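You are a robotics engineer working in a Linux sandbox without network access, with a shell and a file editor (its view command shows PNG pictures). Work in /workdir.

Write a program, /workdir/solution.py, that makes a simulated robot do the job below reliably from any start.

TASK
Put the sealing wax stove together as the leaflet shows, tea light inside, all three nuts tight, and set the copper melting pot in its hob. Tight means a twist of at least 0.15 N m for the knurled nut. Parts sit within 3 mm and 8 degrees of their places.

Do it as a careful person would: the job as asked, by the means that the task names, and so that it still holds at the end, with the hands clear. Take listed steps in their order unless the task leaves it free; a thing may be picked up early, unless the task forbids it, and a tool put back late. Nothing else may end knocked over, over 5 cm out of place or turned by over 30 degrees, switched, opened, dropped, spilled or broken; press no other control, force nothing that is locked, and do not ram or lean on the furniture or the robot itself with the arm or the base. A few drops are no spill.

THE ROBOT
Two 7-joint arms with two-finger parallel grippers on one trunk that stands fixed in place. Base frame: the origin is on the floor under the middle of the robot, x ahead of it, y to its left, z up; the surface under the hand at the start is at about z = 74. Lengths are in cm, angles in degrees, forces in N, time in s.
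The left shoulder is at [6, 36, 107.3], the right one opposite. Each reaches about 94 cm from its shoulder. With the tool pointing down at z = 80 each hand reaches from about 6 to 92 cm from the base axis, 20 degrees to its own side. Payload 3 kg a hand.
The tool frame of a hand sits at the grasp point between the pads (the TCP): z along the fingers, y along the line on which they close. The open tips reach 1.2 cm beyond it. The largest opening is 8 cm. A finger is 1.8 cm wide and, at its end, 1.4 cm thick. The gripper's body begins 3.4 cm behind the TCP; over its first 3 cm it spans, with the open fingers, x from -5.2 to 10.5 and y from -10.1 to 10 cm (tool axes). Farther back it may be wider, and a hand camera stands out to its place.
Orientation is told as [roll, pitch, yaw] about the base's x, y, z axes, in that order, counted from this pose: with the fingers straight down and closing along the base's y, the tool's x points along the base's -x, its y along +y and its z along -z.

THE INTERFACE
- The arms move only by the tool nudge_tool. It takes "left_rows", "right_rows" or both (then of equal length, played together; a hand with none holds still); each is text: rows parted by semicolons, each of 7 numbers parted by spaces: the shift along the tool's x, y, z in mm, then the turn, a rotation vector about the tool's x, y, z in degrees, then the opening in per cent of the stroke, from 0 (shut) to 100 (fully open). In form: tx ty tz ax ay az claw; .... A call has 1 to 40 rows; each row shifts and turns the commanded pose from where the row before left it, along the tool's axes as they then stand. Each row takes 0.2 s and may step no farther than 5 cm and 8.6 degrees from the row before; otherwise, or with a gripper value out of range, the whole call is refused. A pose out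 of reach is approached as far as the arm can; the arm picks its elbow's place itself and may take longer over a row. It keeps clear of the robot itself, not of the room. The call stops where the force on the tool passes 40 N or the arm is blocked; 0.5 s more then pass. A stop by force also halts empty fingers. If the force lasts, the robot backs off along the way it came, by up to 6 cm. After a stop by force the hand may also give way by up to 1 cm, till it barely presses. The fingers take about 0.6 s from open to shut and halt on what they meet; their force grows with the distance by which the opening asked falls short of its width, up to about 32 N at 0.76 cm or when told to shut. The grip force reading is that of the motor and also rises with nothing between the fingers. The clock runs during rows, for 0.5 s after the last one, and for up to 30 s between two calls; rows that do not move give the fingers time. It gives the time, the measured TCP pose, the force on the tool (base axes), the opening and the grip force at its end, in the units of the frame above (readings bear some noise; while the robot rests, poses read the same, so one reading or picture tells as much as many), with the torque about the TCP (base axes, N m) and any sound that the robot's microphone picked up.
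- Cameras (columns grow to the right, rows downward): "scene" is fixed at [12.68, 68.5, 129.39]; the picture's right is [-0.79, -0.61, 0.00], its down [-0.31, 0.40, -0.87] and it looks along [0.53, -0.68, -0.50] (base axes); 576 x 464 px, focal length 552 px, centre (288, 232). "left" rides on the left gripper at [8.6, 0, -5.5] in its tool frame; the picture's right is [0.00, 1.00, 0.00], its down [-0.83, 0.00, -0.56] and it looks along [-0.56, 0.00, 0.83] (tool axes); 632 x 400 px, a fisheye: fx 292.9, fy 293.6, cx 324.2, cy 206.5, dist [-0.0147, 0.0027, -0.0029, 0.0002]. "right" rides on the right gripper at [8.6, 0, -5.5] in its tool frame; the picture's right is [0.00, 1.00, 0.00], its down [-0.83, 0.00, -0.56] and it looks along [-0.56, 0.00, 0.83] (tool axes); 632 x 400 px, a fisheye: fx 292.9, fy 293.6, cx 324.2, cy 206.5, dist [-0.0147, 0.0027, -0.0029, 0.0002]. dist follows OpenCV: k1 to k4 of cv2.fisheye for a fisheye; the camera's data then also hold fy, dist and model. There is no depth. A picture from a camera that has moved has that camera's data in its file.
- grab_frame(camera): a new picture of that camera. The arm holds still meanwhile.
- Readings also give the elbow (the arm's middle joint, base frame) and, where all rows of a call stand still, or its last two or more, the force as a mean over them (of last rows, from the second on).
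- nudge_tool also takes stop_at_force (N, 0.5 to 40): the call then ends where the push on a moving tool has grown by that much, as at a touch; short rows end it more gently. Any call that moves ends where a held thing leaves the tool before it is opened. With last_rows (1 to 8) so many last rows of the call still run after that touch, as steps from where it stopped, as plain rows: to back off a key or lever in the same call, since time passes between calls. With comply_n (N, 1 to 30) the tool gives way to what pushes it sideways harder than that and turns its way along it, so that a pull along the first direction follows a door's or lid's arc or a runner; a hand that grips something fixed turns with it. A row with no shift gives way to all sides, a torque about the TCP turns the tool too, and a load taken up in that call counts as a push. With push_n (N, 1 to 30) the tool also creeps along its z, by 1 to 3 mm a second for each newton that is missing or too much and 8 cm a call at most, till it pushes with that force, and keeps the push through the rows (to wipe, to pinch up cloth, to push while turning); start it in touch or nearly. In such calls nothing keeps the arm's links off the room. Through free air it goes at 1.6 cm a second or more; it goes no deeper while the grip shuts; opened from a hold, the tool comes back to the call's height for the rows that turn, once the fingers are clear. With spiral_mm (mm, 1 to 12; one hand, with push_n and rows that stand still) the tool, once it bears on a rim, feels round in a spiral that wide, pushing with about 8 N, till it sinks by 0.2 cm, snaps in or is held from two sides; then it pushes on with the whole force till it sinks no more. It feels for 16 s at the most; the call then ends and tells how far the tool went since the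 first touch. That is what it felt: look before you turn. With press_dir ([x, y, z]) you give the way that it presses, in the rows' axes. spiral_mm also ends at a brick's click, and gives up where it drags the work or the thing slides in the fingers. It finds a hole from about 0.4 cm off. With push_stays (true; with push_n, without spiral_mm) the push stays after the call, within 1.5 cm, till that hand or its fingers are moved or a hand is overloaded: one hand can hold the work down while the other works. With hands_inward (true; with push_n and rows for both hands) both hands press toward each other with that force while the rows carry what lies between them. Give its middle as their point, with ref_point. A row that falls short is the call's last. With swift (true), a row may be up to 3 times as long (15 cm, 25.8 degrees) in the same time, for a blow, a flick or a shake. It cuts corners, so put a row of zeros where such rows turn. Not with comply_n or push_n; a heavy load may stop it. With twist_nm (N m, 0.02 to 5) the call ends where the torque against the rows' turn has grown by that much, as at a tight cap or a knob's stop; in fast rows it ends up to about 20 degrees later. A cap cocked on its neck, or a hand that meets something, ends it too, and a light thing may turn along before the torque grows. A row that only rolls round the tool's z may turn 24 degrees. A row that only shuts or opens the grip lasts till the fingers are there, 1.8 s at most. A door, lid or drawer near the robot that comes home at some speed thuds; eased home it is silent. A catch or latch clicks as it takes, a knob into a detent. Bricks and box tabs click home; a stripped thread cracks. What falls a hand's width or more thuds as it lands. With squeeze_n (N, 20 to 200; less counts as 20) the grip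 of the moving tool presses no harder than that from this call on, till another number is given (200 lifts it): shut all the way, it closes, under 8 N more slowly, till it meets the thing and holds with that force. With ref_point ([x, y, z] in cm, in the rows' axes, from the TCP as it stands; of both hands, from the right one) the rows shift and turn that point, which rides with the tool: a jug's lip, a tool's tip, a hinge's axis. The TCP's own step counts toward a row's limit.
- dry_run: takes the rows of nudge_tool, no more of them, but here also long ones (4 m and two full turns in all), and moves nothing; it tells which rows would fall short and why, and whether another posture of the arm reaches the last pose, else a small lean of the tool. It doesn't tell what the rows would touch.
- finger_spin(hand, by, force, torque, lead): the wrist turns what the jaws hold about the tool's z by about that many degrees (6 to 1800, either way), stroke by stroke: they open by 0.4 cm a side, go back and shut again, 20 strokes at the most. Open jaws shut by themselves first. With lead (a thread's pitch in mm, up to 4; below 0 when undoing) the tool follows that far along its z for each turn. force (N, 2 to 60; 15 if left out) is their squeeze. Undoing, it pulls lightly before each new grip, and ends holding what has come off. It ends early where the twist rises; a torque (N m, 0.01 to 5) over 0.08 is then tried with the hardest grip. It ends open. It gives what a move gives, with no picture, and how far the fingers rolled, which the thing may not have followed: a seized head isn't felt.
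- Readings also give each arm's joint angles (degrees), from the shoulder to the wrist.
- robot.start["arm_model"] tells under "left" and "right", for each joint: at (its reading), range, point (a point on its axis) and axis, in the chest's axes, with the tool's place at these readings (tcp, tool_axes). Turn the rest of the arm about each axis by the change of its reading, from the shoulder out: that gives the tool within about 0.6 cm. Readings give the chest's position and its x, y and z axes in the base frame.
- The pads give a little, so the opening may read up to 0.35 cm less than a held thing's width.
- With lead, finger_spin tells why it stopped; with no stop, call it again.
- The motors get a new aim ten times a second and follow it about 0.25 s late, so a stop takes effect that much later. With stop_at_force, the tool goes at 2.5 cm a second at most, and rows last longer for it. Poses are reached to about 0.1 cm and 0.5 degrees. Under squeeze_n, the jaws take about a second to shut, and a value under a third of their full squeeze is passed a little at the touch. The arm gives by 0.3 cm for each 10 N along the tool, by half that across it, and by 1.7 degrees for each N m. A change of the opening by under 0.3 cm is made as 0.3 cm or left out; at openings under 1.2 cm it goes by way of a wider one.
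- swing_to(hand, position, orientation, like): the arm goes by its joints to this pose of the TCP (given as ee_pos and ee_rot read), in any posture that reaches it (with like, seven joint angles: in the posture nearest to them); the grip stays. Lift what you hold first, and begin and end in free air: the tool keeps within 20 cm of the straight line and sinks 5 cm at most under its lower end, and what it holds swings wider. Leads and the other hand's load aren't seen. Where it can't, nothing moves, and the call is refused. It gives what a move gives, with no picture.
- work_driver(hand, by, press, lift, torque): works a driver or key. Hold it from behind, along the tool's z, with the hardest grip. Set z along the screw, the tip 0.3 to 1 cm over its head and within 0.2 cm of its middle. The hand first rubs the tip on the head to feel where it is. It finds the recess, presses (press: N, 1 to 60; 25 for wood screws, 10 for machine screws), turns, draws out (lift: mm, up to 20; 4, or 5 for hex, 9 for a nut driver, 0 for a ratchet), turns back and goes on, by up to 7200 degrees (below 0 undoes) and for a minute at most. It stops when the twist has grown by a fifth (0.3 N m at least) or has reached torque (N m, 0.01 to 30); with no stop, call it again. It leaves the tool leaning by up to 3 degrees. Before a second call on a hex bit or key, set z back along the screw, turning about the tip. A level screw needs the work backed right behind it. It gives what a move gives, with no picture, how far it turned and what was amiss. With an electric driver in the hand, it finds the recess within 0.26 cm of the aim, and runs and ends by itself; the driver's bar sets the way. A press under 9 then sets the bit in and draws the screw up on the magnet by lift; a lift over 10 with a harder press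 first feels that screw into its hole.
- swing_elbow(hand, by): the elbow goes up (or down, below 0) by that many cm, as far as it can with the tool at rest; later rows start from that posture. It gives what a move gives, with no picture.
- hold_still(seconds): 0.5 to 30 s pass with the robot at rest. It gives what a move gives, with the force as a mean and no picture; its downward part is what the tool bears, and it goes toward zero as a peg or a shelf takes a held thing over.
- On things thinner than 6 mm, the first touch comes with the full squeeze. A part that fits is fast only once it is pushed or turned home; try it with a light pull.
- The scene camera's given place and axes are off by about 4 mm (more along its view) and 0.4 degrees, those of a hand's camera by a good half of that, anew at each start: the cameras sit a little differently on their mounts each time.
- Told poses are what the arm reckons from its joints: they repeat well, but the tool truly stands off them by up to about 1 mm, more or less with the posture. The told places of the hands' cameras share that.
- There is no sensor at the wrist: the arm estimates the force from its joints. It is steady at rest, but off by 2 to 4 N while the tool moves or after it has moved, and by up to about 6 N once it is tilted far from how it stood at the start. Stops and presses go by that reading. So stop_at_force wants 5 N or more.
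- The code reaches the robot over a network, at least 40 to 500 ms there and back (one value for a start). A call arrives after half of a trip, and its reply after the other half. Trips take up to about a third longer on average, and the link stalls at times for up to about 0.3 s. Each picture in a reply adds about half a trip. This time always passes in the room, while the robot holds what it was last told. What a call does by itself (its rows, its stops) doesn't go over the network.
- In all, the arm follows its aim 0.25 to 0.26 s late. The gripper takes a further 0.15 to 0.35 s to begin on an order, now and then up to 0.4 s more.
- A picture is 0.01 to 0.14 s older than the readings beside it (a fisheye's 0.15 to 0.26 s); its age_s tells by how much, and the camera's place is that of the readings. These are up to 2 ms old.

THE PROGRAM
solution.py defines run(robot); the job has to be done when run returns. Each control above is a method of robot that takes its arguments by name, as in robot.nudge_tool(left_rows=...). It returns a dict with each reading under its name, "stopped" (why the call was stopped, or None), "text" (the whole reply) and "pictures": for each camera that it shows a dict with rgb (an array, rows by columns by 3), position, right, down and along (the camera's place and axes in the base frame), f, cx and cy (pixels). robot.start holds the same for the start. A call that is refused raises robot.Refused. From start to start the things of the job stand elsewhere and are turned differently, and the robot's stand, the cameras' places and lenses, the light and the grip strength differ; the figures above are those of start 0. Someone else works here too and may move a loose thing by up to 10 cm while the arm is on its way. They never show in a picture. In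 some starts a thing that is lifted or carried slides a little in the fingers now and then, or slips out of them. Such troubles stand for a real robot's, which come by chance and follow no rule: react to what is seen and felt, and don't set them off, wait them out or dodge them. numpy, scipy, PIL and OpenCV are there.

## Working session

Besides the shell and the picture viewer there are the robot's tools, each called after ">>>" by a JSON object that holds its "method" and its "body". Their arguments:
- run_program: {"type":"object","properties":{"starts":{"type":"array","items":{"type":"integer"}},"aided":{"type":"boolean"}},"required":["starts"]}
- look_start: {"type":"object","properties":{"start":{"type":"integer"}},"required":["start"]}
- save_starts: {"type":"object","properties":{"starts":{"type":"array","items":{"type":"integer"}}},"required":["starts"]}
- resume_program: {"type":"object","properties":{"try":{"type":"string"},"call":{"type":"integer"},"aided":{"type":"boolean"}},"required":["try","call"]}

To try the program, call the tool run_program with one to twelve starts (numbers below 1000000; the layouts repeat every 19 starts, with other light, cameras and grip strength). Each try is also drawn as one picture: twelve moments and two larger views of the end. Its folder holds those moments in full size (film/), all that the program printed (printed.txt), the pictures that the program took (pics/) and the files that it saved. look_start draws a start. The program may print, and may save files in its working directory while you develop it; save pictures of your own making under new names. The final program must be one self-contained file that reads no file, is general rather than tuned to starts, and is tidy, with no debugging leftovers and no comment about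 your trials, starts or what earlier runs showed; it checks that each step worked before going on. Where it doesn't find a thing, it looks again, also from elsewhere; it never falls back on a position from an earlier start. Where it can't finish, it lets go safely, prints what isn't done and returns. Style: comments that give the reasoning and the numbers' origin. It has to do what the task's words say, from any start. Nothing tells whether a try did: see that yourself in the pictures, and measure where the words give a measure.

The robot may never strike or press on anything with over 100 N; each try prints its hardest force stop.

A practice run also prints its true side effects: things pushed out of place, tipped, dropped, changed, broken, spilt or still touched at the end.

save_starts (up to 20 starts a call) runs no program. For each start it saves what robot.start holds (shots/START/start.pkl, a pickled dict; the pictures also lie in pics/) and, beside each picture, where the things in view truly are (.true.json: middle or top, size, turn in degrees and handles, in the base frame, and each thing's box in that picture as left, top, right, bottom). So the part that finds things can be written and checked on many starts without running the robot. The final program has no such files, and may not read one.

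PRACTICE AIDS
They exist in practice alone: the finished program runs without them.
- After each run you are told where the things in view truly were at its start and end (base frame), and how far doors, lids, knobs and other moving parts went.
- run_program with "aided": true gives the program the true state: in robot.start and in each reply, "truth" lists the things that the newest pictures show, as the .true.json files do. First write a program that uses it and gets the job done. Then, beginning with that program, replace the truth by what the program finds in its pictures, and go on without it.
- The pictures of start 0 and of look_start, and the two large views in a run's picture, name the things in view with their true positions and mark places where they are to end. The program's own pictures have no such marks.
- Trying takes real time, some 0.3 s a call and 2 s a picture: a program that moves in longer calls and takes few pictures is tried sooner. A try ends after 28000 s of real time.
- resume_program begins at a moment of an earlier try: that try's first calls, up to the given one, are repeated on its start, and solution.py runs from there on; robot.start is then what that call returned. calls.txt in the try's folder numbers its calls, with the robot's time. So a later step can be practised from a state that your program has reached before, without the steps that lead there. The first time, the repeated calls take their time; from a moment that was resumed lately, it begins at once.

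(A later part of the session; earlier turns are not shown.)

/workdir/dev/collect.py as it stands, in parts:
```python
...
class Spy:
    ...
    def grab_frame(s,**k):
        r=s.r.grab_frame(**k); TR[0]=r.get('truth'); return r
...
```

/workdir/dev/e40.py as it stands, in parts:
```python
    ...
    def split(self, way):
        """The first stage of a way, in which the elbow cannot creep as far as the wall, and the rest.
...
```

```bash
cd /workdir && grep -n -A75 "== pillar" runs/039_start82/trace.txt | cut -c1-150 | sed -n 1,130p; cat dev/res79b.py; grep -n "DRUMS = " -A28 src/b_vision.py; sed -n 1,30p src/b_vision.py
```

```text
31: 172.2 == pillar 1 call 90
32- 183.0  examine left pillar [75.18  4.94 74.9 ] err [-0.02 -0.06  0.  ] tilt 0/0
33- 183.0  pick pillar [75.18  4.94 78.7 ] [  0   0 300]
34- 183.0   elbow left [33.5, 25.5, 121.4]
35- 192.8  picked, hover support 0.95
36- 197.5  watch pic 33 op 1.34  err [-0.02 -0.09  0.  ] tilt 0/0
37- 197.5  locate 0.87 err [-0.08 -0.06  0.05] tilt 0/0 dyaw -0.6
38- 200.8   #112 STOP row 27 (left hand): fo 
39- 206.8   feel True left 0.24 [-1.9 -0.4 -0.7] [-0.12 -0.08 -0.08]
40- 206.8  watch pic 34 op 1.34  err [ 0.05 -0.06 -0.01] tilt 0/0
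41- 206.8  lowered True [61.33 12.44 80.86] [  0.2  -0.1 -29.9] high -0.01
42- 215.6  inspect left 0.88 [63.44  8.38] 117 err [-0.06 -0.02  0.05] tilt 0/0 dyaw -0.5
43- 215.6  confirm ('pillar', 0) True 0.88 [0.03 0.07 0.07]
44: 215.6 == pillar 2 call 119
45- 221.0  examine left pillar [51.58  5.37 74.  ] err [-0.02 -0.03  0.  ] tilt 0/0
46- 221.0  pick pillar [51.58  5.37 77.8 ] [  0   0 345]
47- 232.1  picked, hover support 0.92
48- 236.6  watch pic 40 op 1.41  err [-0.   -0.07 -0.05] tilt 0/0
49- 236.6  locate 0.81 err [-0.09  0.    0.05] tilt 0/0 dyaw -0.7
50- 238.9   #137 STOP row 27 (left hand): fo 
51- 245.0   feel True left 0.26 [-1.6 -0.1 -0.3] [-0.14 -0.15  0.  ]
52- 245.0  watch pic 41 op 1.41  err [-0.09 -0.01  0.01] tilt 0/0
53- 245.0  lowered True [60.92  4.48 80.84] [  0.1  -0.3 -29.7] high 0.01
54- 253.9  inspect left 0.88 [63.41  8.37] 117 err [ 0.01 -0.03  0.05] tilt 0/0 dyaw -0.9
55- 253.9  confirm ('pillar', 1) True 0.86 [-0.02 -0.04 -0.06]
56: 253.9 == pillar 3 call 144
57- 259.6  examine left pillar [79.87 24.04 74.9 ] err [ 0.07 -0.06 -0.  ] tilt 0/0
58- 259.6  pick pillar [79.87 24.04 78.7 ] [  0   0 345]
59- 267.5  picked, hover support 0.95
60- 272.4  watch pic 47 op 1.31  err [ 0.05 -0.05  0.13] tilt 0/0
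61- 272.4  locate 0.88 err [-0.02 -0.01  0.05] tilt 0/0 dyaw -0.9
62- 275.7   #161 STOP row 10 (left hand): fo 
63- 278.4   feel True left 5.37 [-0.1  0.3  0.5] [-0.13 -0.06  0.  ]
64- 278.4  watch pic 48 op 1.31  err [ 0.03 -0.1   0.12] tilt 0/0
65- 278.4   #163 STOP row 4 (left hand): for 
66- 279.9   feel True left 5.27 [ 0.   0.8 -1.3] [-0.23 -0.01  0.02]
67- 279.9  watch pic 49 op 1.31  err [ 0.03 -0.14  0.12] tilt 0/0
68- 283.7   #168 STOP row 11 (left hand): fo 
69- 286.4   feel True left 5.35 [-0.7  0.4  0.1] [-0.23 -0.04 -0.01]
70- 286.4  watch pic 50 op 1.31  err [ 0.02 -0.05  0.1 ] tilt 0/1
71- 286.4   #170 STOP row 4 (left hand): for 
72- 288.0   feel True left 5.34 [-0.4  0.4 -1.1] [-0.09  0.11  0.06]
73- 288.0  watch pic 51 op 1.30  err [ 0.03 -0.06  0.09] tilt 0/1
74- 292.7   #176 STOP row 7 (left hand): for 
75- 294.7   feel True left 6.44 [-1.5  0.2  0.7] [-0.18 -0.13  0.  ]
76- 294.7  watch pic 52 op 1.30  err [ 0.03 -0.03  0.09] tilt 1/1
77- 299.3   #182 STOP row 7 (left hand): for 
78- 301.3   feel True left 6.43 [-0.7 -0.9 -0.6] [-0.06  0.   -0.03]
79- 301.3  watch pic 53 op 1.30  err [ 0.08 -0.06  0.08] tilt 0/1
80- 303.8   #186 STOP row 7 (left hand): for 
81- 305.7   feel True left 6.45 [-1.3  0.4 -0.8] [-0.11 -0.1   0.01]
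82- 305.7  watch pic 54 op 1.30  err [ 0.09 -0.08  0.1 ] tilt 0/1
83- 307.3  lowered False [67.86  7.99 88.23] [ -0.4  -0.1 -30.2] high 7.40
84- 310.7  watch pic 55 op 1.30  err [ 0.02 -0.05  0.04] tilt 0/1
85- 310.7  locate 0.89 err [-0.09 -0.    0.05] tilt 0/0 dyaw -0.9
86- 313.9   #196 STOP row 11 (left hand): fo 
87- 316.7   feel True left 5.33 [ 0.8 -0.8 -0.4] [-0.17  0.01 -0.05]
88- 316.7  watch pic 56 op 1.30  err [ 0.02 -0.09  0.08] tilt 0/1
89- 316.7   #198 STOP row 4 (left hand): for 
90- 318.3   feel True left 5.28 [-0.1 -0.5 -1.9] [-0.15  0.09 -0.02]
91- 318.3  watch pic 57 op 1.30  err [ 0.02 -0.11  0.03] tilt 0/1
92- 323.3   #204 STOP row 11 (left hand): fo 
93- 326.1   feel True left 5.32 [-0.9 -0.5  0. ] [-0.17  0.   -0.01]
94- 326.1  watch pic 58 op 1.30  err [ 0.05 -0.13  0.07] tilt 0/1
95- 326.1   #206 STOP row 4 (left hand): for 
96- 327.7   feel True left 5.32 [-0.7  0.3 -0.6] [-0.17  0.1  -0.03]
97- 327.7  watch pic 59 op 1.30  err [ 0.05 -0.04  0.07] tilt 0/1
98- 332.5   #212 STOP row 8 (left hand): for 
99- 334.7   feel True left 6.41 [-0.7 -0.9 -1.8] [ 0.    0.   -0.04]
100- 334.7  watch pic 60 op 1.30  err [ 0.07 -0.08  0.06] tilt 0/1
101- 339.2   #218 STOP row 7 (left hand): for 
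102- 341.2   feel True left 6.43 [-1.8 -0.1 -1.2] [-0.15 -0.08  0.04]
103- 341.2  watch pic 61 op 1.30  err [ 0.04 -0.06  0.08] tilt 0/1
104- 345.9   #224 STOP row 7 (left hand): for 
105- 348.0   feel True left 6.41 [ 0.   0.6 -0.6] [-0.2   0.23  0.07]
106- 348.0  watch pic 62 op 1.30  err [ 0.1  -0.07  0.06] tilt 0/1
107- 349.6  lowered False [67.89  8.13 88.29] [ -0.2   0.2 -29.8] high 7.46
108- 353.9  watch pic 63 op 1.30  err [ 0.08 -0.12  0.05] tilt 0/1
109- 355.5   #232 STOP row 8 (left hand): for 
110- 357.9   feel True left 0.37 [-0.2  0.6 -0.4] [-0.22  0.11  0.01]
111- 360.9  stood at [76.31 11.53 81.15]
112- 366.6  inspect left 0.88 [63.44  8.42] 117 err [-0.06  0.02  0.05] tilt 0/0 dyaw -0.0
113- 372.4  inspect left 0.93 [63.42  8.4 ] 117 err [-0.08  0.    0.05] tilt 0/0 dyaw -0.1
114- 372.4  confirm ('pillar', 2) False 0.09 [ 0.2  -0.48 -0.9 ]
115- 372.4 !! MISHAP in mount the pillar does not sit in its place pic 67 call 242 [(array([62.89,  7.08, 92.  ]), array([   0.3,    0.1, -110.9]), 2.
116- 372.4   elbow left [26.71, 30.6, 131.89]
117- 385.1 survey pla(65,26|0.86) pot(75,-17|0.89) nut(67,-7|0.97) nut(58,-27|0.92) nut(55,-18|0.89) pil(76,12|0.84)
118- 405.6  examine left pillar [76.24 11.57 74.9 ] err [ 0.04 -0.03 -0.  ] tilt 0/0
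119- 405.6  pick pillar [76.24 11.57 78.7 ] [  0   0 345]
120- 405.6   elbow left [34.21, 29.99, 122.69]
121- 416.7  picked, hover support 0.94
122- 421.2  watch pic 75 op 1.38  err [-0.05  0.    0.01] tilt 1/0
123- 421.2  locate 0.91 err [-0.08  0.06  0.05] tilt 0/0 dyaw -0.2
124- 424.4   #272 STOP row 27 (left hand): fo 
125- 430.6   feel True left 0.25 [-0.7  0.7  0. ] [-0.3   0.17 -0.02]
126- 430.6  watch pic 76 op 1.36  err [ 0.03 -0.06 -0.  ] tilt 0/0
127- 430.6  lowered True [68.    8.25 80.87] [  0.3  -0.2 -30.2] high -0.00
128- 436.3   elbow left [27.1, 29.91, 131.39]
129- 440.5  inspect left 0.87 [63.44  8.44] 117 err [-0.06  0.04  0.05] tilt 0/0 dyaw -0.8
130- 440.5  confirm ('pillar', 2) True 0.85 [ 0.04  0.05 -0.08]
131- 440.5 == hob plate call 280

def _run(robot):
    job=Job(robot); l,r=job.arms
    l.camera.error=np.array([0.27425, -0.13378, -0.29886, -0.00364, 0.00377, -0.00241]); l.camera.pine=np.array([169.90332, 145.06445, 107.11426, 107.11426]).astype(np.float32)
    r.camera.error=np.array([-0.05803, 0.09243, 0.07323, 0.00321, 0.00651, -0.00397]); r.camera.pine=np.array([151.25293, 129.73828, 97.0, 97.0]).astype(np.float32)
    job.board=Board.__new__(Board); job.board.centre=np.array([69.4,-12.6,0]); job.board.axes=np.eye(3)
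    job.base=Part('base',np.array([61.7005, -11.6373, 74.9]),np.array([[0.66119, -0.75022, 0.0], [0.75022, 0.66119, -0.0], [0.0, 0.0, 1.0]])); job.site=job.base.pos
    job.mounted={('tea light', 0):np.array([0.0, -0.0, 1.7]), ('pillar', 0):np.array([4.6, 0.0, 2.2]), ('pillar', 1):np.array([-2.3, 3.98372, 2.2]), ('pillar', 2):np.array([-2.3, -3.98372, 2.2])}
    job.unsure=('plate',0); l.claw=68.0
    job.survey()
    for step in job.steps()[5:]: job.attempt(*step)
    job.use(None); print('done')
10:DRUMS = {
11-    "base": [Drum("walnut", 6.6, 0, DECK)] + [Drum("brass", 0.28, DECK, STUD_TIP, *s[:2]) for s in STUDS],
12-    "tea light": [Drum("wax", 1.85, 0, 1.53)],
13-    "pillar": [Drum("brass", 0.68, 0, 4.6)],
14-    "plate": [Drum("iron", 5.9, 0, 0.4)],
15-    "nut": [Drum("brass", 1.18, 0.4, 1.4), Drum("brass", 0.675, 0, 0.4)],
16-    "pot": [Drum("copper", 2.06, 0.8, 2.6), Drum("copper", 1.575, 0, 0.8)],
17-}
18-HOLES = {
19-    "pillar": [Hole("brass", 0.32, 4.6), Hole("brass", 0.32, 0)],
20-    "plate": [Hole("iron", 1.68, 0.4)] + [Hole("any", 0.36, 0.4, *s[:2]) for s in STUDS],
21-    "nut": [Hole("brass", 0.28, 1.4), Hole("brass", 0.28, 0)],
22-    "pot": [Hole("lip", 2.0, 2.6)],
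23-}
24-
25-
26-class Part:
27-    """A thing of the job and where it is."""
28-
29-    def __init__(self, kind, pos, axes=np.eye(3), drums=None, holes=None):
30-        self.kind, self.pos, self.axes = kind, np.array(pos, float), np.array(axes)
31-        self.drums = DRUMS[kind] if drums is None else drums
32-        self.holes = HOLES.get(kind, []) if holes is None else holes
33-        self.radius = max(d.r for d in self.drums)
34-        self.height = max(d.z1 for d in self.drums)
35-        self.support = 0.0      # share of its outline that the last fit found in the pictures
36-
37-    def placed(self, pos, axes):
38-        return Part(self.kind, pos, axes, self.drums, self.holes)

# ---------------------------------------------------------------- the parts

# Sizes were measured on the parts. A part's origin is the middle of its underside.
Drum = namedtuple("Drum", "stuff r z0 z1 x y", defaults=(0.0, 0.0))
Hole = namedtuple("Hole", "stuff r z x y", defaults=(0.0, 0.0))

STUDS = 4.6 * heading(np.array([0.0, 120.0, 240.0]))
DECK, RECESS, HOB, STUD_TIP = 2.2, 1.7, 7.2, 8.35       # heights over the base's underside
DRUMS = {
    "base": [Drum("walnut", 6.6, 0, DECK)] + [Drum("brass", 0.28, DECK, STUD_TIP, *s[:2]) for s in STUDS],
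    "tea light": [Drum("wax", 1.85, 0, 1.53)],
    "pillar": [Drum("brass", 0.68, 0, 4.6)],
    "plate": [Drum("iron", 5.9, 0, 0.4)],
    "nut": [Drum("brass", 1.18, 0.4, 1.4), Drum("brass", 0.675, 0, 0.4)],
    "pot": [Drum("copper", 2.06, 0.8, 2.6), Drum("copper", 1.575, 0, 0.8)],
}
HOLES = {
    "pillar": [Hole("brass", 0.32, 4.6), Hole("brass", 0.32, 0)],
    "plate": [Hole("iron", 1.68, 0.4)] + [Hole("any", 0.36, 0.4, *s[:2]) for s in STUDS],
    "nut": [Hole("brass", 0.28, 1.4), Hole("brass", 0.28, 0)],
    "pot": [Hole("lip", 2.0, 2.6)],
}


class Part:
    """A thing of the job and where it is."""

    def __init__(self, kind, pos, axes=np.eye(3), drums=None, holes=None):
        self.kind, self.pos, self.axes = kind, np.array(pos, float), np.array(axes)
```

```bash
cd /workdir && sed -n 158,170p runs/039_start82/calls.txt; cat > solution.py <<'E'
def run(robot):
    s=robot.start
    print(s['left_ee_pos'],s['left_opening'])
    r=robot.nudge_tool(left_rows="0 0 0 0 0 0 0; 0 0 0 0 0 0 0",push_n=6,spiral_mm=2)
    print('\n'.join(l for l in r['text'].split('\n') if not l.startswith(('right','chest'))))
    print([ (t['name'],t['centre']) for t in robot.grab_frame(camera='left')['truth']])
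E
```

```text
158 273.8 s nudge_tool
159 274.7 s nudge_tool
160 275.7 s nudge_tool
161 278.4 s nudge_tool
162 278.4 s grab_frame
163 279.9 s nudge_tool
164 280.0 s grab_frame
165 281.7 s nudge_tool
166 282.7 s nudge_tool
167 283.7 s nudge_tool
168 286.4 s nudge_tool
169 286.5 s grab_frame
170 288.0 s nudge_tool
```

>>> {"method": "resume_program", "body": {"try": "039_start82", "call": 164, "aided": true}}

```text
start 82: the program ran to its end; ended at 301 s after 2 calls; force stops 0; side effects: stove pillar is still touched; picture: runs/040_start82/film.png
truly, at the start (base frame, cm): stove base middle [63.5, 8.4, 79.0], turned -92.0 degrees; tea light middle [68.0, -23.9, 75.7], turned -24.0 degrees; brass pillar middle [79.8, 24.1, 77.2], turned -164.0 degrees; brass pillar middle [75.2, 5.0, 77.2], turned -119.0 degrees; brass pillar middle [51.6, 5.4, 76.3], turned -150.0 degrees; hob plate middle [65.0, 26.3, 76.5], turned -92.0 degrees; copper melting pot middle [75.2, -16.5, 76.2], turned -13.0 degrees; knurled nut middle [67.2, -6.5, 75.6], turned 39.0 degrees; knurled nut middle [55.3, -17.5, 75.6], turned 52.0 degrees; knurled nut middle [58.2, -27.3, 75.6], turned 62.0 degrees; stove work board middle [70.3, 8.1, 75.1], turned -92.0 degrees
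truly, at the end (base frame, cm): stove base middle [63.3, 8.2, 79.1], turned -87.0 degrees; tea light middle [63.4, 8.2, 77.4], turned 25.0 degrees; brass pillar middle [68.0, 8.4, 79.4], turned 172.0 degrees; brass pillar middle [60.9, 12.0, 79.4], turned -85.0 degrees; brass pillar middle [61.3, 4.1, 79.4], turned -159.0 degrees; hob plate middle [65.0, 26.3, 76.5], turned -92.0 degrees; copper melting pot middle [75.2, -16.5, 76.2], turned -13.0 degrees; knurled nut middle [67.2, -6.5, 75.6], turned 39.0 degrees; knurled nut middle [55.3, -17.5, 75.6], turned 52.0 degrees; knurled nut middle [58.2, -27.3, 75.6], turned 62.0 degrees; stove work board middle [70.3, 8.1, 75.1], turned -92.0 degrees; stove leaflet middle [101.6, -1.7, 87.3], turned -100.0 degrees
[68.05, 8.17, 85.84] 1.31
time: 301.2
left_ee_pos: [68.06, 8.33, 80.91]
left_ee_rot: [0.0, -0.2, -31.0]
left_force: [-3.3, 1.9, 5.4]
left_mean force: [-1.63, -0.51, 3.7]
left_torque: [-0.11, 0.06, -0.07]
left_opening: 1.3
left_grasp_force: 26.8
left_joint angles: [18.5, 43.0, 6.2, 95.7, -6.3, 41.5, -3.2]
left_elbow: [31.81, 26.39, 124.81]
left joints allow a turn about the tool's z of: [230.0, -150.0]
the left tool went since the first touch: [0.0, 0.14, -0.02]
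[('stove base', [63.3, 8.2, 79.1]), ('tea light', [63.4, 8.2, 77.4]), ('brass pillar', [68.0, 8.4, 79.4]), ('brass pillar', [60.9, 12.0, 79.4]), ('brass pillar', [61.3, 4.1, 79.4]), ('hob plate', [65.0, 26.3, 76.5]), ('copper melting pot', [75.2, -16.5, 76.2]), ('knurled nut', [67.2, -6.5, 75.6]), ('knurled nut', [55.3, -17.5, 75.6]), ('knurled nut', [58.2, -27.3, 75.6]), ('stove work board', [70.3, 8.1, 75.1]), ('stove leaflet', [101.6, -1.7, 87.3])]
```

```bash
cd /workdir && cat > solution.py <<'E'
def run(robot):
    s=robot.start
    print(s['left_ee_pos'],s['left_opening'],s['time'],s['left_force'])
    for k in range(3):
        r=robot.nudge_tool(left_rows="0 0 0 0 0 0 0; 0 0 0 0 0 0 0; 0 0 0 0 0 0 0",push_n=6)
        print(r['time'],r['left_ee_pos'],r['left_force'],r['left_opening'],r['stopped'],[l for l in r['text'].split('\n') if not l.startswith(('right','chest','left','time'))])
    print([ (t['name'],t['centre'],t['yaw']) for t in robot.grab_frame(camera='left')['truth']][:5])
E
```

```text
(no output)
```

>>> {"method": "resume_program", "body": {"try": "039_start82", "call": 164, "aided": true}}

```text
start 82: the program ran to its end; ended at 284 s after 4 calls; force stops 0; side effects: stove pillar is still touched; picture: runs/041_start82/film.png
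truly, at the start (base frame, cm): stove base middle [63.5, 8.4, 79.0], turned -92.0 degrees; tea light middle [68.0, -23.9, 75.7], turned -24.0 degrees; brass pillar middle [79.8, 24.1, 77.2], turned -164.0 degrees; brass pillar middle [75.2, 5.0, 77.2], turned -119.0 degrees; brass pillar middle [51.6, 5.4, 76.3], turned -150.0 degrees; hob plate middle [65.0, 26.3, 76.5], turned -92.0 degrees; copper melting pot middle [75.2, -16.5, 76.2], turned -13.0 degrees; knurled nut middle [67.2, -6.5, 75.6], turned 39.0 degrees; knurled nut middle [55.3, -17.5, 75.6], turned 52.0 degrees; knurled nut middle [58.2, -27.3, 75.6], turned 62.0 degrees; stove work board middle [70.3, 8.1, 75.1], turned -92.0 degrees
truly, at the end (base frame, cm): stove base middle [63.4, 8.4, 79.0], turned -92.0 degrees; tea light middle [63.5, 8.4, 77.4], turned 19.0 degrees; brass pillar middle [68.0, 8.3, 81.9], turned 175.0 degrees; brass pillar middle [61.3, 12.5, 79.4], turned -90.0 degrees; brass pillar middle [61.0, 4.6, 79.4], turned -164.0 degrees; hob plate middle [65.0, 26.3, 76.5], turned -92.0 degrees; copper melting pot middle [75.2, -16.5, 76.2], turned -13.0 degrees; knurled nut middle [67.2, -6.5, 75.6], turned 39.0 degrees; knurled nut middle [55.3, -17.5, 75.6], turned 52.0 degrees; knurled nut middle [58.2, -27.3, 75.6], turned 62.0 degrees; stove work board middle [70.3, 8.1, 75.1], turned -92.0 degrees; stove leaflet middle [101.6, -1.7, 87.3], turned -100.0 degrees
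[68.05, 8.17, 85.85] 1.31 280.0 [-0.1, 0.7, -1.2]
281.2 [68.01, 8.13, 85.06] [0.5, -0.1, -0.7] 1.31 None []
282.4 [68.04, 8.22, 84.27] [-1.4, -0.2, -1.2] 1.31 None []
283.5 [68.03, 8.22, 83.46] [-1.0, -0.2, -1.2] 1.31 None []
[('stove base', [63.4, 8.4, 79.0], -92.0), ('tea light', [63.5, 8.4, 77.4], 19.0), ('brass pillar', [68.0, 8.3, 81.9], 175.0), ('brass pillar', [61.3, 12.5, 79.4], -90.0), ('brass pillar', [61.0, 4.6, 79.4], -164.0)]
```

```bash
cd /workdir && cat > solution.py <<'E'
def run(robot):
    s=robot.start
    print(s['left_ee_pos'],s['left_opening'],s['time'],s['left_force'])
    for k in range(3):
        r=robot.nudge_tool(left_rows="; ".join(["0 0 3 0 0 0 0"]*6),stop_at_force=9)
        print(r['time'],r['left_ee_pos'],r['left_force'],r['left_opening'],r['stopped'],[l for l in r['text'].split('\n') if not l.startswith(('right','chest','left','time'))])
    for k in range(3):
        r=robot.nudge_tool(left_rows="0 0 0 0 0 0 0; 0 0 0 0 0 0 0; 0 0 0 0 0 0 0",push_n=6)
        print(r['time'],r['left_ee_pos'],r['left_force'],r['left_opening'],r['stopped'],[l for l in r['text'].split('\n') if not l.startswith(('right','chest','left','time'))])
    print([ (t['name'],t['centre'],t['yaw']) for t in robot.grab_frame(camera='left')['truth']][:5])
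E
```

```text
(no output)
```

>>> {"method": "resume_program", "body": {"try": "039_start82", "call": 164, "aided": true}}

```text
start 82: the program ran to its end; ended at 289 s after 7 calls; force stops 0; side effects: stove pillar is still touched; picture: runs/042_start82/film.png
truly, at the start (base frame, cm): stove base middle [63.5, 8.4, 79.0], turned -92.0 degrees; tea light middle [68.0, -23.9, 75.7], turned -24.0 degrees; brass pillar middle [79.8, 24.1, 77.2], turned -164.0 degrees; brass pillar middle [75.2, 5.0, 77.2], turned -119.0 degrees; brass pillar middle [51.6, 5.4, 76.3], turned -150.0 degrees; hob plate middle [65.0, 26.3, 76.5], turned -92.0 degrees; copper melting pot middle [75.2, -16.5, 76.2], turned -13.0 degrees; knurled nut middle [67.2, -6.5, 75.6], turned 39.0 degrees; knurled nut middle [55.3, -17.5, 75.6], turned 52.0 degrees; knurled nut middle [58.2, -27.3, 75.6], turned 62.0 degrees; stove work board middle [70.3, 8.1, 75.1], turned -92.0 degrees
truly, at the end (base frame, cm): stove base middle [63.4, 8.4, 79.0], turned -92.0 degrees; tea light middle [63.5, 8.4, 77.4], turned 19.0 degrees; brass pillar middle [68.0, 8.2, 79.4], turned 174.0 degrees; brass pillar middle [61.3, 12.5, 79.4], turned -90.0 degrees; brass pillar middle [61.0, 4.6, 79.4], turned -164.0 degrees; hob plate middle [65.0, 26.3, 76.5], turned -92.0 degrees; copper melting pot middle [75.2, -16.5, 76.2], turned -13.0 degrees; knurled nut middle [67.2, -6.5, 75.6], turned 39.0 degrees; knurled nut middle [55.3, -17.5, 75.6], turned 52.0 degrees; knurled nut middle [58.2, -27.3, 75.6], turned 62.0 degrees; stove work board middle [70.3, 8.1, 75.1], turned -92.0 degrees; stove leaflet middle [101.6, -1.7, 87.3], turned -100.0 degrees
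[68.05, 8.17, 85.85] 1.31 280.0 [-0.1, 0.7, -1.2]
281.8 [68.03, 8.19, 84.1] [-0.2, -0.5, -1.5] 1.31 None []
283.6 [68.0, 8.16, 82.25] [-0.5, 0.1, -1.5] 1.31 None []
285.7 [68.09, 8.17, 80.94] [-0.8, 0.9, 0.1] 1.31 stopped in row 6 (left hand): the force on the tool changed by as much as was asked; the commanded pose now lies on the row's line, as far along as the tool got ["stopped in row 6 (left hand): the force on the tool changed by as much as was asked; the commanded pose now lies on the row's line, as far along as the tool got"]
286.9 [68.09, 8.15, 80.94] [-2.9, 2.1, 6.7] 1.31 None []
288.0 [68.08, 8.15, 80.94] [-0.1, 0.6, 5.7] 1.31 None []
289.2 [68.08, 8.15, 80.94] [-0.3, 0.6, 5.7] 1.31 None []
[('stove base', [63.4, 8.4, 79.0], -92.0), ('tea light', [63.5, 8.4, 77.4], 19.0), ('brass pillar', [68.0, 8.2, 79.4], 174.0), ('brass pillar', [61.3, 12.5, 79.4], -90.0), ('brass pillar', [61.0, 4.6, 79.4], -164.0)]
```

>>> {"method": "resume_program", "body": {"try": "039_start82", "call": 171, "aided": true}}

```text
start 82: the program ran to its end; ended at 297 s after 7 calls; force stops 0; side effects: stove pillar is still touched; picture: runs/043_start82/film.png
truly, at the start (base frame, cm): stove base middle [63.5, 8.4, 79.0], turned -92.0 degrees; tea light middle [68.0, -23.9, 75.7], turned -24.0 degrees; brass pillar middle [79.8, 24.1, 77.2], turned -164.0 degrees; brass pillar middle [75.2, 5.0, 77.2], turned -119.0 degrees; brass pillar middle [51.6, 5.4, 76.3], turned -150.0 degrees; hob plate middle [65.0, 26.3, 76.5], turned -92.0 degrees; copper melting pot middle [75.2, -16.5, 76.2], turned -13.0 degrees; knurled nut middle [67.2, -6.5, 75.6], turned 39.0 degrees; knurled nut middle [55.3, -17.5, 75.6], turned 52.0 degrees; knurled nut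 middle [58.2, -27.3, 75.6], turned 62.0 degrees; stove work board middle [70.3, 8.1, 75.1], turned -92.0 degrees
truly, at the end (base frame, cm): stove base middle [63.5, 8.4, 79.1], turned -93.0 degrees; tea light middle [63.5, 8.4, 77.4], turned 19.0 degrees; brass pillar middle [68.1, 8.1, 79.4], turned 173.0 degrees; brass pillar middle [61.4, 12.5, 79.4], turned -90.0 degrees; brass pillar middle [61.0, 4.6, 79.4], turned -165.0 degrees; hob plate middle [65.0, 26.3, 76.5], turned -92.0 degrees; copper melting pot middle [75.2, -16.5, 76.2], turned -13.0 degrees; knurled nut middle [67.2, -6.5, 75.6], turned 39.0 degrees; knurled nut middle [55.3, -17.5, 75.6], turned 52.0 degrees; knurled nut middle [58.2, -27.3, 75.6], turned 62.0 degrees; stove work board middle [70.3, 8.1, 75.1], turned -92.0 degrees; stove leaflet middle [101.6, -1.7, 87.3], turned -100.0 degrees
[68.16, 8.04, 85.92] 1.3 288.0 [-0.3, 0.4, -1.0]
289.9 [68.16, 8.06, 84.11] [-0.4, 0.4, -0.8] 1.3 None []
291.6 [68.16, 8.05, 82.32] [-1.7, -0.5, -0.7] 1.3 None []
293.6 [68.15, 8.05, 80.92] [-0.5, -0.3, 1.1] 1.3 stopped in row 6 (left hand): the force on the tool changed by as much as was asked; the commanded pose now lies on the row's line, as far along as the tool got ["stopped in row 6 (left hand): the force on the tool changed by as much as was asked; the commanded pose now lies on the row's line, as far along as the tool got"]
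294.8 [68.15, 8.05, 80.92] [-2.9, 0.8, 6.8] 1.3 None []
296.0 [68.16, 8.05, 80.92] [-2.2, 0.5, 4.9] 1.3 None []
297.1 [68.16, 8.04, 80.92] [-2.3, 0.5, 4.9] 1.3 None []
[('stove base', [63.5, 8.4, 79.1], -93.0), ('tea light', [63.5, 8.4, 77.4], 19.0), ('brass pillar', [68.1, 8.1, 79.4], 173.0), ('brass pillar', [61.4, 12.5, 79.4], -90.0), ('brass pillar', [61.0, 4.6, 79.4], -165.0)]
```

>>> {"method": "resume_program", "body": {"try": "039_start82", "call": 207, "aided": true}}

```text
start 82: the program ran to its end; ended at 335 s after 7 calls; force stops 0; side effects: stove pillar is still touched; picture: runs/044_start82/film.png
truly, at the start (base frame, cm): stove base middle [63.5, 8.4, 79.0], turned -92.0 degrees; tea light middle [68.0, -23.9, 75.7], turned -24.0 degrees; brass pillar middle [79.8, 24.1, 77.2], turned -164.0 degrees; brass pillar middle [75.2, 5.0, 77.2], turned -119.0 degrees; brass pillar middle [51.6, 5.4, 76.3], turned -150.0 degrees; hob plate middle [65.0, 26.3, 76.5], turned -92.0 degrees; copper melting pot middle [75.2, -16.5, 76.2], turned -13.0 degrees; knurled nut middle [67.2, -6.5, 75.6], turned 39.0 degrees; knurled nut middle [55.3, -17.5, 75.6], turned 52.0 degrees; knurled nut middle [58.2, -27.3, 75.6], turned 62.0 degrees; stove work board middle [70.3, 8.1, 75.1], turned -92.0 degrees
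truly, at the end (base frame, cm): stove base middle [63.5, 8.4, 79.0], turned -93.0 degrees; tea light middle [63.6, 8.4, 77.4], turned 18.0 degrees; brass pillar middle [68.2, 8.1, 84.4], turned 172.0 degrees; brass pillar middle [61.4, 12.5, 79.4], turned -91.0 degrees; brass pillar middle [61.0, 4.6, 79.4], turned -165.0 degrees; hob plate middle [65.0, 26.3, 76.5], turned -92.0 degrees; copper melting pot middle [75.2, -16.5, 76.2], turned -13.0 degrees; knurled nut middle [67.2, -6.5, 75.6], turned 39.0 degrees; knurled nut middle [55.3, -17.5, 75.6], turned 52.0 degrees; knurled nut middle [58.2, -27.3, 75.6], turned 62.0 degrees; stove work board middle [70.3, 8.1, 75.1], turned -92.0 degrees; stove leaflet middle [101.6, -1.7, 87.3], turned -100.0 degrees
[68.18, 8.05, 85.89] 1.3 327.8 [-1.1, 0.3, 0.1]
329.0 [68.2, 8.03, 85.89] [-1.8, 0.1, -0.5] 1.3 stopped in row 3 (left hand): the force on the tool changed by as much as was asked; the commanded pose now lies on the row's line, as far along as the tool got ["stopped in row 3 (left hand): the force on the tool changed by as much as was asked; the commanded pose now lies on the row's line, as far along as the tool got"]
330.3 [68.2, 8.01, 85.89] [-1.4, -0.5, 0.0] 1.3 stopped in row 3 (left hand): the force on the tool changed by as much as was asked; the commanded pose now lies on the row's line, as far along as the tool got ["stopped in row 3 (left hand): the force on the tool changed by as much as was asked; the commanded pose now lies on the row's line, as far along as the tool got"]
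331.5 [68.2, 8.01, 85.89] [-1.2, -0.6, 0.2] 1.3 stopped in row 3 (left hand): the force on the tool changed by as much as was asked; the commanded pose now lies on the row's line, as far along as the tool got ["stopped in row 3 (left hand): the force on the tool changed by as much as was asked; the commanded pose now lies on the row's line, as far along as the tool got"]
332.6 [68.21, 8.0, 85.88] [-3.1, 0.0, 5.6] 1.3 None []
333.8 [68.22, 8.0, 85.88] [-2.8, -0.1, 5.5] 1.3 None []
335.0 [68.23, 8.0, 85.88] [-2.6, -0.1, 5.4] 1.3 None []
[('stove base', [63.5, 8.4, 79.0], -93.0), ('tea light', [63.6, 8.4, 77.4], 18.0), ('brass pillar', [68.2, 8.1, 84.4], 172.0), ('brass pillar', [61.4, 12.5, 79.4], -91.0), ('brass pillar', [61.0, 4.6, 79.4], -165.0)]
```

```bash
cd /workdir && cat > solution.py <<'E'
def run(robot):
    s=robot.start
    print(s['left_ee_pos'],s['left_opening'],s['time'],s['left_force'])
    r=robot.nudge_tool(left_rows="0 0 0 0 0 0 0; 0 0 0 0 0 0 0",push_n=6,spiral_mm=2)
    print(r['time'],r['left_ee_pos'],r['left_force'],r['left_opening'],r['stopped'],[l for l in r['text'].split('\n') if not l.startswith(('right','chest','left','time'))])
    print([ (t['name'],t['centre'],t['yaw']) for t in robot.grab_frame(camera='left')['truth']][:5])
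E
```

```text
(no output)
```

>>> {"method": "resume_program", "body": {"try": "039_start82", "call": 207, "aided": true}}

```text
start 82: the program ran to its end; ended at 336 s after 2 calls; force stops 0; side effects: stove pillar is still touched; picture: runs/045_start82/film.png
truly, at the start (base frame, cm): stove base middle [63.5, 8.4, 79.0], turned -92.0 degrees; tea light middle [68.0, -23.9, 75.7], turned -24.0 degrees; brass pillar middle [79.8, 24.1, 77.2], turned -164.0 degrees; brass pillar middle [75.2, 5.0, 77.2], turned -119.0 degrees; brass pillar middle [51.6, 5.4, 76.3], turned -150.0 degrees; hob plate middle [65.0, 26.3, 76.5], turned -92.0 degrees; copper melting pot middle [75.2, -16.5, 76.2], turned -13.0 degrees; knurled nut middle [67.2, -6.5, 75.6], turned 39.0 degrees; knurled nut middle [55.3, -17.5, 75.6], turned 52.0 degrees; knurled nut middle [58.2, -27.3, 75.6], turned 62.0 degrees; stove work board middle [70.3, 8.1, 75.1], turned -92.0 degrees
truly, at the end (base frame, cm): stove base middle [63.4, 8.3, 79.0], turned -94.0 degrees; tea light middle [63.5, 8.3, 77.4], turned 17.0 degrees; brass pillar middle [68.0, 8.0, 79.4], turned 172.0 degrees; brass pillar middle [61.4, 12.5, 79.4], turned -92.0 degrees; brass pillar middle [60.8, 4.6, 79.4], turned -166.0 degrees; hob plate middle [65.0, 26.3, 76.5], turned -92.0 degrees; copper melting pot middle [75.2, -16.5, 76.2], turned -13.0 degrees; knurled nut middle [67.2, -6.5, 75.6], turned 39.0 degrees; knurled nut middle [55.3, -17.5, 75.6], turned 52.0 degrees; knurled nut middle [58.2, -27.3, 75.6], turned 62.0 degrees; stove work board middle [70.3, 8.1, 75.1], turned -92.0 degrees; stove leaflet middle [101.6, -1.7, 87.3], turned -100.0 degrees
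[68.18, 8.05, 85.9] 1.3 327.8 [-1.1, 0.3, 0.1]
336.0 [68.07, 7.92, 80.89] [-0.9, -0.3, -1.3] 1.3 stopped in row 2 (left hand): it sank and bears again, or is held from two sides; the commanded pose is now the measured one ['the left tool went since the first touch: [-0.11, -0.11, -5.0]', 'stopped in row 2 (left hand): it sank and bears again, or is held from two sides; the commanded pose is now the measured one']
[('stove base', [63.4, 8.3, 79.0], -94.0), ('tea light', [63.5, 8.3, 77.4], 17.0), ('brass pillar', [68.0, 8.0, 79.4], 172.0), ('brass pillar', [61.4, 12.5, 79.4], -92.0), ('brass pillar', [60.8, 4.6, 79.4], -166.0)]
```

```bash
cd /workdir && cat > solution.py <<'E'
import numpy as np
def run(robot):
    s=robot.start
    print(s['left_ee_pos'],s['left_opening'],s['time'],s['left_force'])
    for a in (0,90,45,135):
        d=np.array([np.cos(np.radians(a)),np.sin(np.radians(a))])*0.6
        rows="; ".join(f"{k*d[0]:.3f} {k*d[1]:.3f} 0 0 0 0 0" for k in (1,1,-1,-1,-1,-1,1,1))
        r=robot.nudge_tool(left_rows=rows,push_n=5)
        print(r['time'],r['left_ee_pos'],r['left_force'],r['left_opening'],r['stopped'],[l for l in r['text'].split('\n') if not l.startswith(('right','chest','left','time'))])
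    print([ (t['name'],t['centre'],t['yaw']) for t in robot.grab_frame(camera='left')['truth']][:5])
E
```

```text
(no output)
```

>>> {"method": "resume_program", "body": {"try": "039_start82", "call": 207, "aided": true}}

```text
start 82: the program ran to its end; ended at 337 s after 5 calls; force stops 0; side effects: stove pillar is still touched; picture: runs/046_start82/film.png
truly, at the start (base frame, cm): stove base middle [63.5, 8.4, 79.0], turned -92.0 degrees; tea light middle [68.0, -23.9, 75.7], turned -24.0 degrees; brass pillar middle [79.8, 24.1, 77.2], turned -164.0 degrees; brass pillar middle [75.2, 5.0, 77.2], turned -119.0 degrees; brass pillar middle [51.6, 5.4, 76.3], turned -150.0 degrees; hob plate middle [65.0, 26.3, 76.5], turned -92.0 degrees; copper melting pot middle [75.2, -16.5, 76.2], turned -13.0 degrees; knurled nut middle [67.2, -6.5, 75.6], turned 39.0 degrees; knurled nut middle [55.3, -17.5, 75.6], turned 52.0 degrees; knurled nut middle [58.2, -27.3, 75.6], turned 62.0 degrees; stove work board middle [70.3, 8.1, 75.1], turned -92.0 degrees
truly, at the end (base frame, cm): stove base middle [63.5, 8.4, 79.1], turned -93.0 degrees; tea light middle [63.6, 8.4, 77.4], turned 18.0 degrees; brass pillar middle [68.2, 8.1, 84.4], turned 172.0 degrees; brass pillar middle [61.4, 12.5, 79.4], turned -91.0 degrees; brass pillar middle [61.0, 4.6, 79.4], turned -165.0 degrees; hob plate middle [65.0, 26.3, 76.5], turned -92.0 degrees; copper melting pot middle [75.2, -16.5, 76.2], turned -13.0 degrees; knurled nut middle [67.2, -6.5, 75.6], turned 39.0 degrees; knurled nut middle [55.3, -17.5, 75.6], turned 52.0 degrees; knurled nut middle [58.2, -27.3, 75.6], turned 62.0 degrees; stove work board middle [70.3, 8.1, 75.1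], turned -92.0 degrees; stove leaflet middle [101.6, -1.7, 87.3], turned -100.0 degrees
[68.18, 8.05, 85.9] 1.3 327.8 [-1.1, 0.3, 0.1]
329.9 [68.23, 7.98, 85.9] [-2.9, 1.3, 4.9] 1.3 None []
332.1 [68.21, 8.02, 85.89] [-2.0, 1.2, 4.5] 1.3 None []
334.3 [68.2, 8.03, 85.89] [0.4, 0.2, 2.3] 1.3 None []
336.4 [68.23, 8.0, 85.89] [-2.0, 1.0, 4.9] 1.3 None []
[('stove base', [63.5, 8.4, 79.1], -93.0), ('tea light', [63.6, 8.4, 77.4], 18.0), ('brass pillar', [68.2, 8.1, 84.4], 172.0), ('brass pillar', [61.4, 12.5, 79.4], -91.0), ('brass pillar', [61.0, 4.6, 79.4], -165.0)]
```

```bash
cd /workdir && ls runs | tail -4 && grep -n -A32 "== hob plate" runs/033_start79/trace.txt | cut -c1-150; cat > solution.py <<'E'
def run(robot):
    s=robot.start
    side=min(('left','right'),key=lambda a:s[a+'_ee_pos'][2])
    print(side,s[side+'_ee_pos'],s[side+'_opening'],s['time'],s[side+'_force'])
    r=robot.nudge_tool(**{side+'_rows':"0 0 0 0 0 0 0; 0 0 0 0 0 0 0"},push_n=6,spiral_mm=2)
    print(r['time'],r[side+'_ee_pos'],r[side+'_force'],r[side+'_opening'],r['stopped'],[l for l in r['text'].split('\n') if not l.startswith(('right','chest','left','time'))])
    print([ (t['name'],t['centre'],t['yaw'],t['tilt']) for t in robot.grab_frame(camera=side)['truth']][:6])
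E
```

```text
043_start82
044_start82
045_start82
046_start82
76: 336.5 == hob plate call 210
77- 342.2  examine left plate [63.28  5.37 76.36] err [-0.02 -0.03  0.06] tilt 0/0 dyaw 0.5
78- 342.2  pick plate [65.08  8.55 76.86] [  0.    0.  -29.5]
79- 352.7  picked, hover support 0.92
80- 358.0  watch pic 63 op 4.37  err [ 0.01 -0.05  0.04] tilt 0/0 dyaw -0.5
81- 358.0  locate 0.62 err [ 0.08 -0.    0.05] tilt 0/0 dyaw -0.4
82- 360.4   #227 STOP row 11 (left hand): fo 
83- 363.3   feel True left 0.70 [-0.4  0.8  0.3] [-0.25  0.23 -0.03]
84- 363.3  watch pic 64 op 4.37  err [0.03 0.04 0.05] tilt 0/0 dyaw -0.3
85- 363.3   #229 STOP row 4 (left hand): for 
86- 365.1   feel True left 0.70 [-0.1  0.3  0.1] [-0.08  0.3   0.04]
87- 365.1  watch pic 65 op 4.37  err [ 0.02 -0.06  0.06] tilt 0/0 dyaw -0.3
88- 365.1  lowered True [60.66 -8.09 82.66] [ 0.  -0.5 18.7] high 0.46
89- 373.4  inspect left 0.74 [ 61.83 -11.57] 47 err [0.03 0.03 0.05] tilt 0/0 dyaw -2.0
90- 379.1  inspect left 0.76 [ 61.82 -11.57] 47 err [0.02 0.03 0.05] tilt 0/0 dyaw -1.7
91- 379.1  confirm ('plate', 0) False 0.79 [0.04 0.03 0.45]
92- 379.1 !! MISHAP in mount the plate does not sit in its place pic 69 call 240 [(array([ 60.94, -12.76,  92.01]), array([   0.2,    0.1, -125.2]), 5
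93- 379.1   elbow left [29.0, 20.7, 124.71]
94- 393.2 survey pot(73,-47|0.96) nut(63,-31|0.89) nut(77,-30|0.78) nut(65,-24|0.72)
95- 417.3  inspect right 0.73 [ 61.82 -11.55] 45 err [0.02 0.05 0.05] tilt 0/0 dyaw -3.8
96- 423.1  inspect right 0.70 [ 61.85 -11.55] 52 err [0.05 0.05 0.05] tilt 0/0 dyaw 3.1
97- 423.1  confirm ('plate', 0) False 0.73 [0.13 0.06 0.49]
98- 423.1 !! MISHAP in take no plate is to be seen pic 77 call 259 [(array([ 56.08,  36.01, 101.97]), array([-0.1, -0.1,  0. ]), 7.96), (array([ 61.35
99- 435.7 survey pot(73,-47|0.91) nut(63,-31|0.94) nut(77,-30|0.90) nut(65,-24|0.82)
100- 457.1  inspect right 0.70 [ 61.83 -11.55] 48 err [0.03 0.05 0.05] tilt 0/0 dyaw -1.1
101- 463.0  inspect right 0.70 [ 61.84 -11.57] 52 err [0.04 0.03 0.05] tilt 0/0 dyaw 3.2
102- 463.0  confirm ('plate', 0) False 0.71 [0.13 0.08 0.48]
103- 463.0 !! MISHAP in take no plate is to be seen pic 85 call 278 [(array([ 55.97,  36.02, 101.93]), array([0. , 0. , 0.4]), 7.96), (array([ 61.38, 
104- 478.9 survey pla(59,-70|0.55 t29) pot(73,-47|0.94) nut(63,-31|0.79) nut(77,-30|0.81) nut(65,-24|0.73)
105- 505.1  inspect right 0.71 [ 61.84 -11.54] 45 err [0.04 0.06 0.05] tilt 0/0 dyaw -3.9
106- 511.0  inspect right 0.71 [ 61.83 -11.53] 52 err [0.03 0.07 0.05] tilt 0/0 dyaw 3.2
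107- 511.0  confirm ('plate', 0) False 0.72 [0.11 0.04 0.48]
108- 511.0   elbow right [24.69, -30.77, 133.6]
```

>>> {"method": "resume_program", "body": {"try": "033_start79", "call": 230, "aided": true}}

```text
start 79: the program ran to its end; ended at 383 s after 2 calls; force stops 0; side effects: stove hob is still touched; picture: runs/047_start79/film.png
truly, at the start (base frame, cm): stove base middle [64.9, -9.7, 79.0], turned 78.0 degrees; tea light middle [63.2, -44.0, 75.7], turned -90.0 degrees; brass pillar middle [72.1, 11.3, 77.2], turned -115.0 degrees; brass pillar middle [59.3, 15.2, 77.2], turned -16.0 degrees; brass pillar middle [53.6, 13.1, 76.3], turned 172.0 degrees; hob plate middle [63.3, 5.4, 76.5], turned -90.0 degrees; copper melting pot middle [73.2, -47.0, 76.2], turned 96.0 degrees; knurled nut middle [64.9, -24.4, 75.6], turned -136.0 degrees; knurled nut middle [63.5, -30.8, 75.6], turned 17.0 degrees; knurled nut middle [76.8, -29.6, 75.6], turned -164.0 degrees; stove work board middle [69.4, -12.6, 75.1], turned -90.0 degrees
truly, at the end (base frame, cm): stove base middle [61.9, -11.7, 79.0], turned 79.0 degrees; tea light middle [62.0, -11.7, 77.4], turned -86.0 degrees; brass pillar middle [64.9, -8.3, 79.4], turned -131.0 degrees; brass pillar middle [63.4, -16.0, 79.4], turned -27.0 degrees; brass pillar middle [57.4, -10.8, 79.4], turned 158.0 degrees; hob plate middle [61.8, -11.7, 81.9], turned -40.0 degrees; copper melting pot middle [73.3, -47.0, 76.2], turned 96.0 degrees; knurled nut middle [65.0, -24.4, 75.6], turned -136.0 degrees; knurled nut middle [63.5, -30.9, 75.6], turned 17.0 degrees; knurled nut middle [76.8, -29.6, 75.6], turned -164.0 degrees; stove work board middle [69.5, -12.6, 75.1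], turned -90.0 degrees; stove leaflet middle [99.8, -7.7, 87.3], turned -89.0 degrees
left [60.67, -8.1, 82.65] 4.37 365.2 [-0.3, 0.4, 0.3]
382.5 [60.62, -8.24, 82.13] [2.9, 0.9, 3.4] 4.37 None ['the left tool went since the first touch: [-0.05, -0.16, -0.49]']
[('stove base', [61.9, -11.7, 79.0], 79.0, 0), ('tea light', [62.0, -11.7, 77.4], -86.0, 0), ('brass pillar', [64.9, -8.3, 79.4], -131.0, 0), ('brass pillar', [63.4, -16.0, 79.4], -27.0, 0), ('brass pillar', [57.4, -10.8, 79.4], 158.0, 1), ('hob plate', [61.8, -11.7, 82.0], -40.0, 1)]
```

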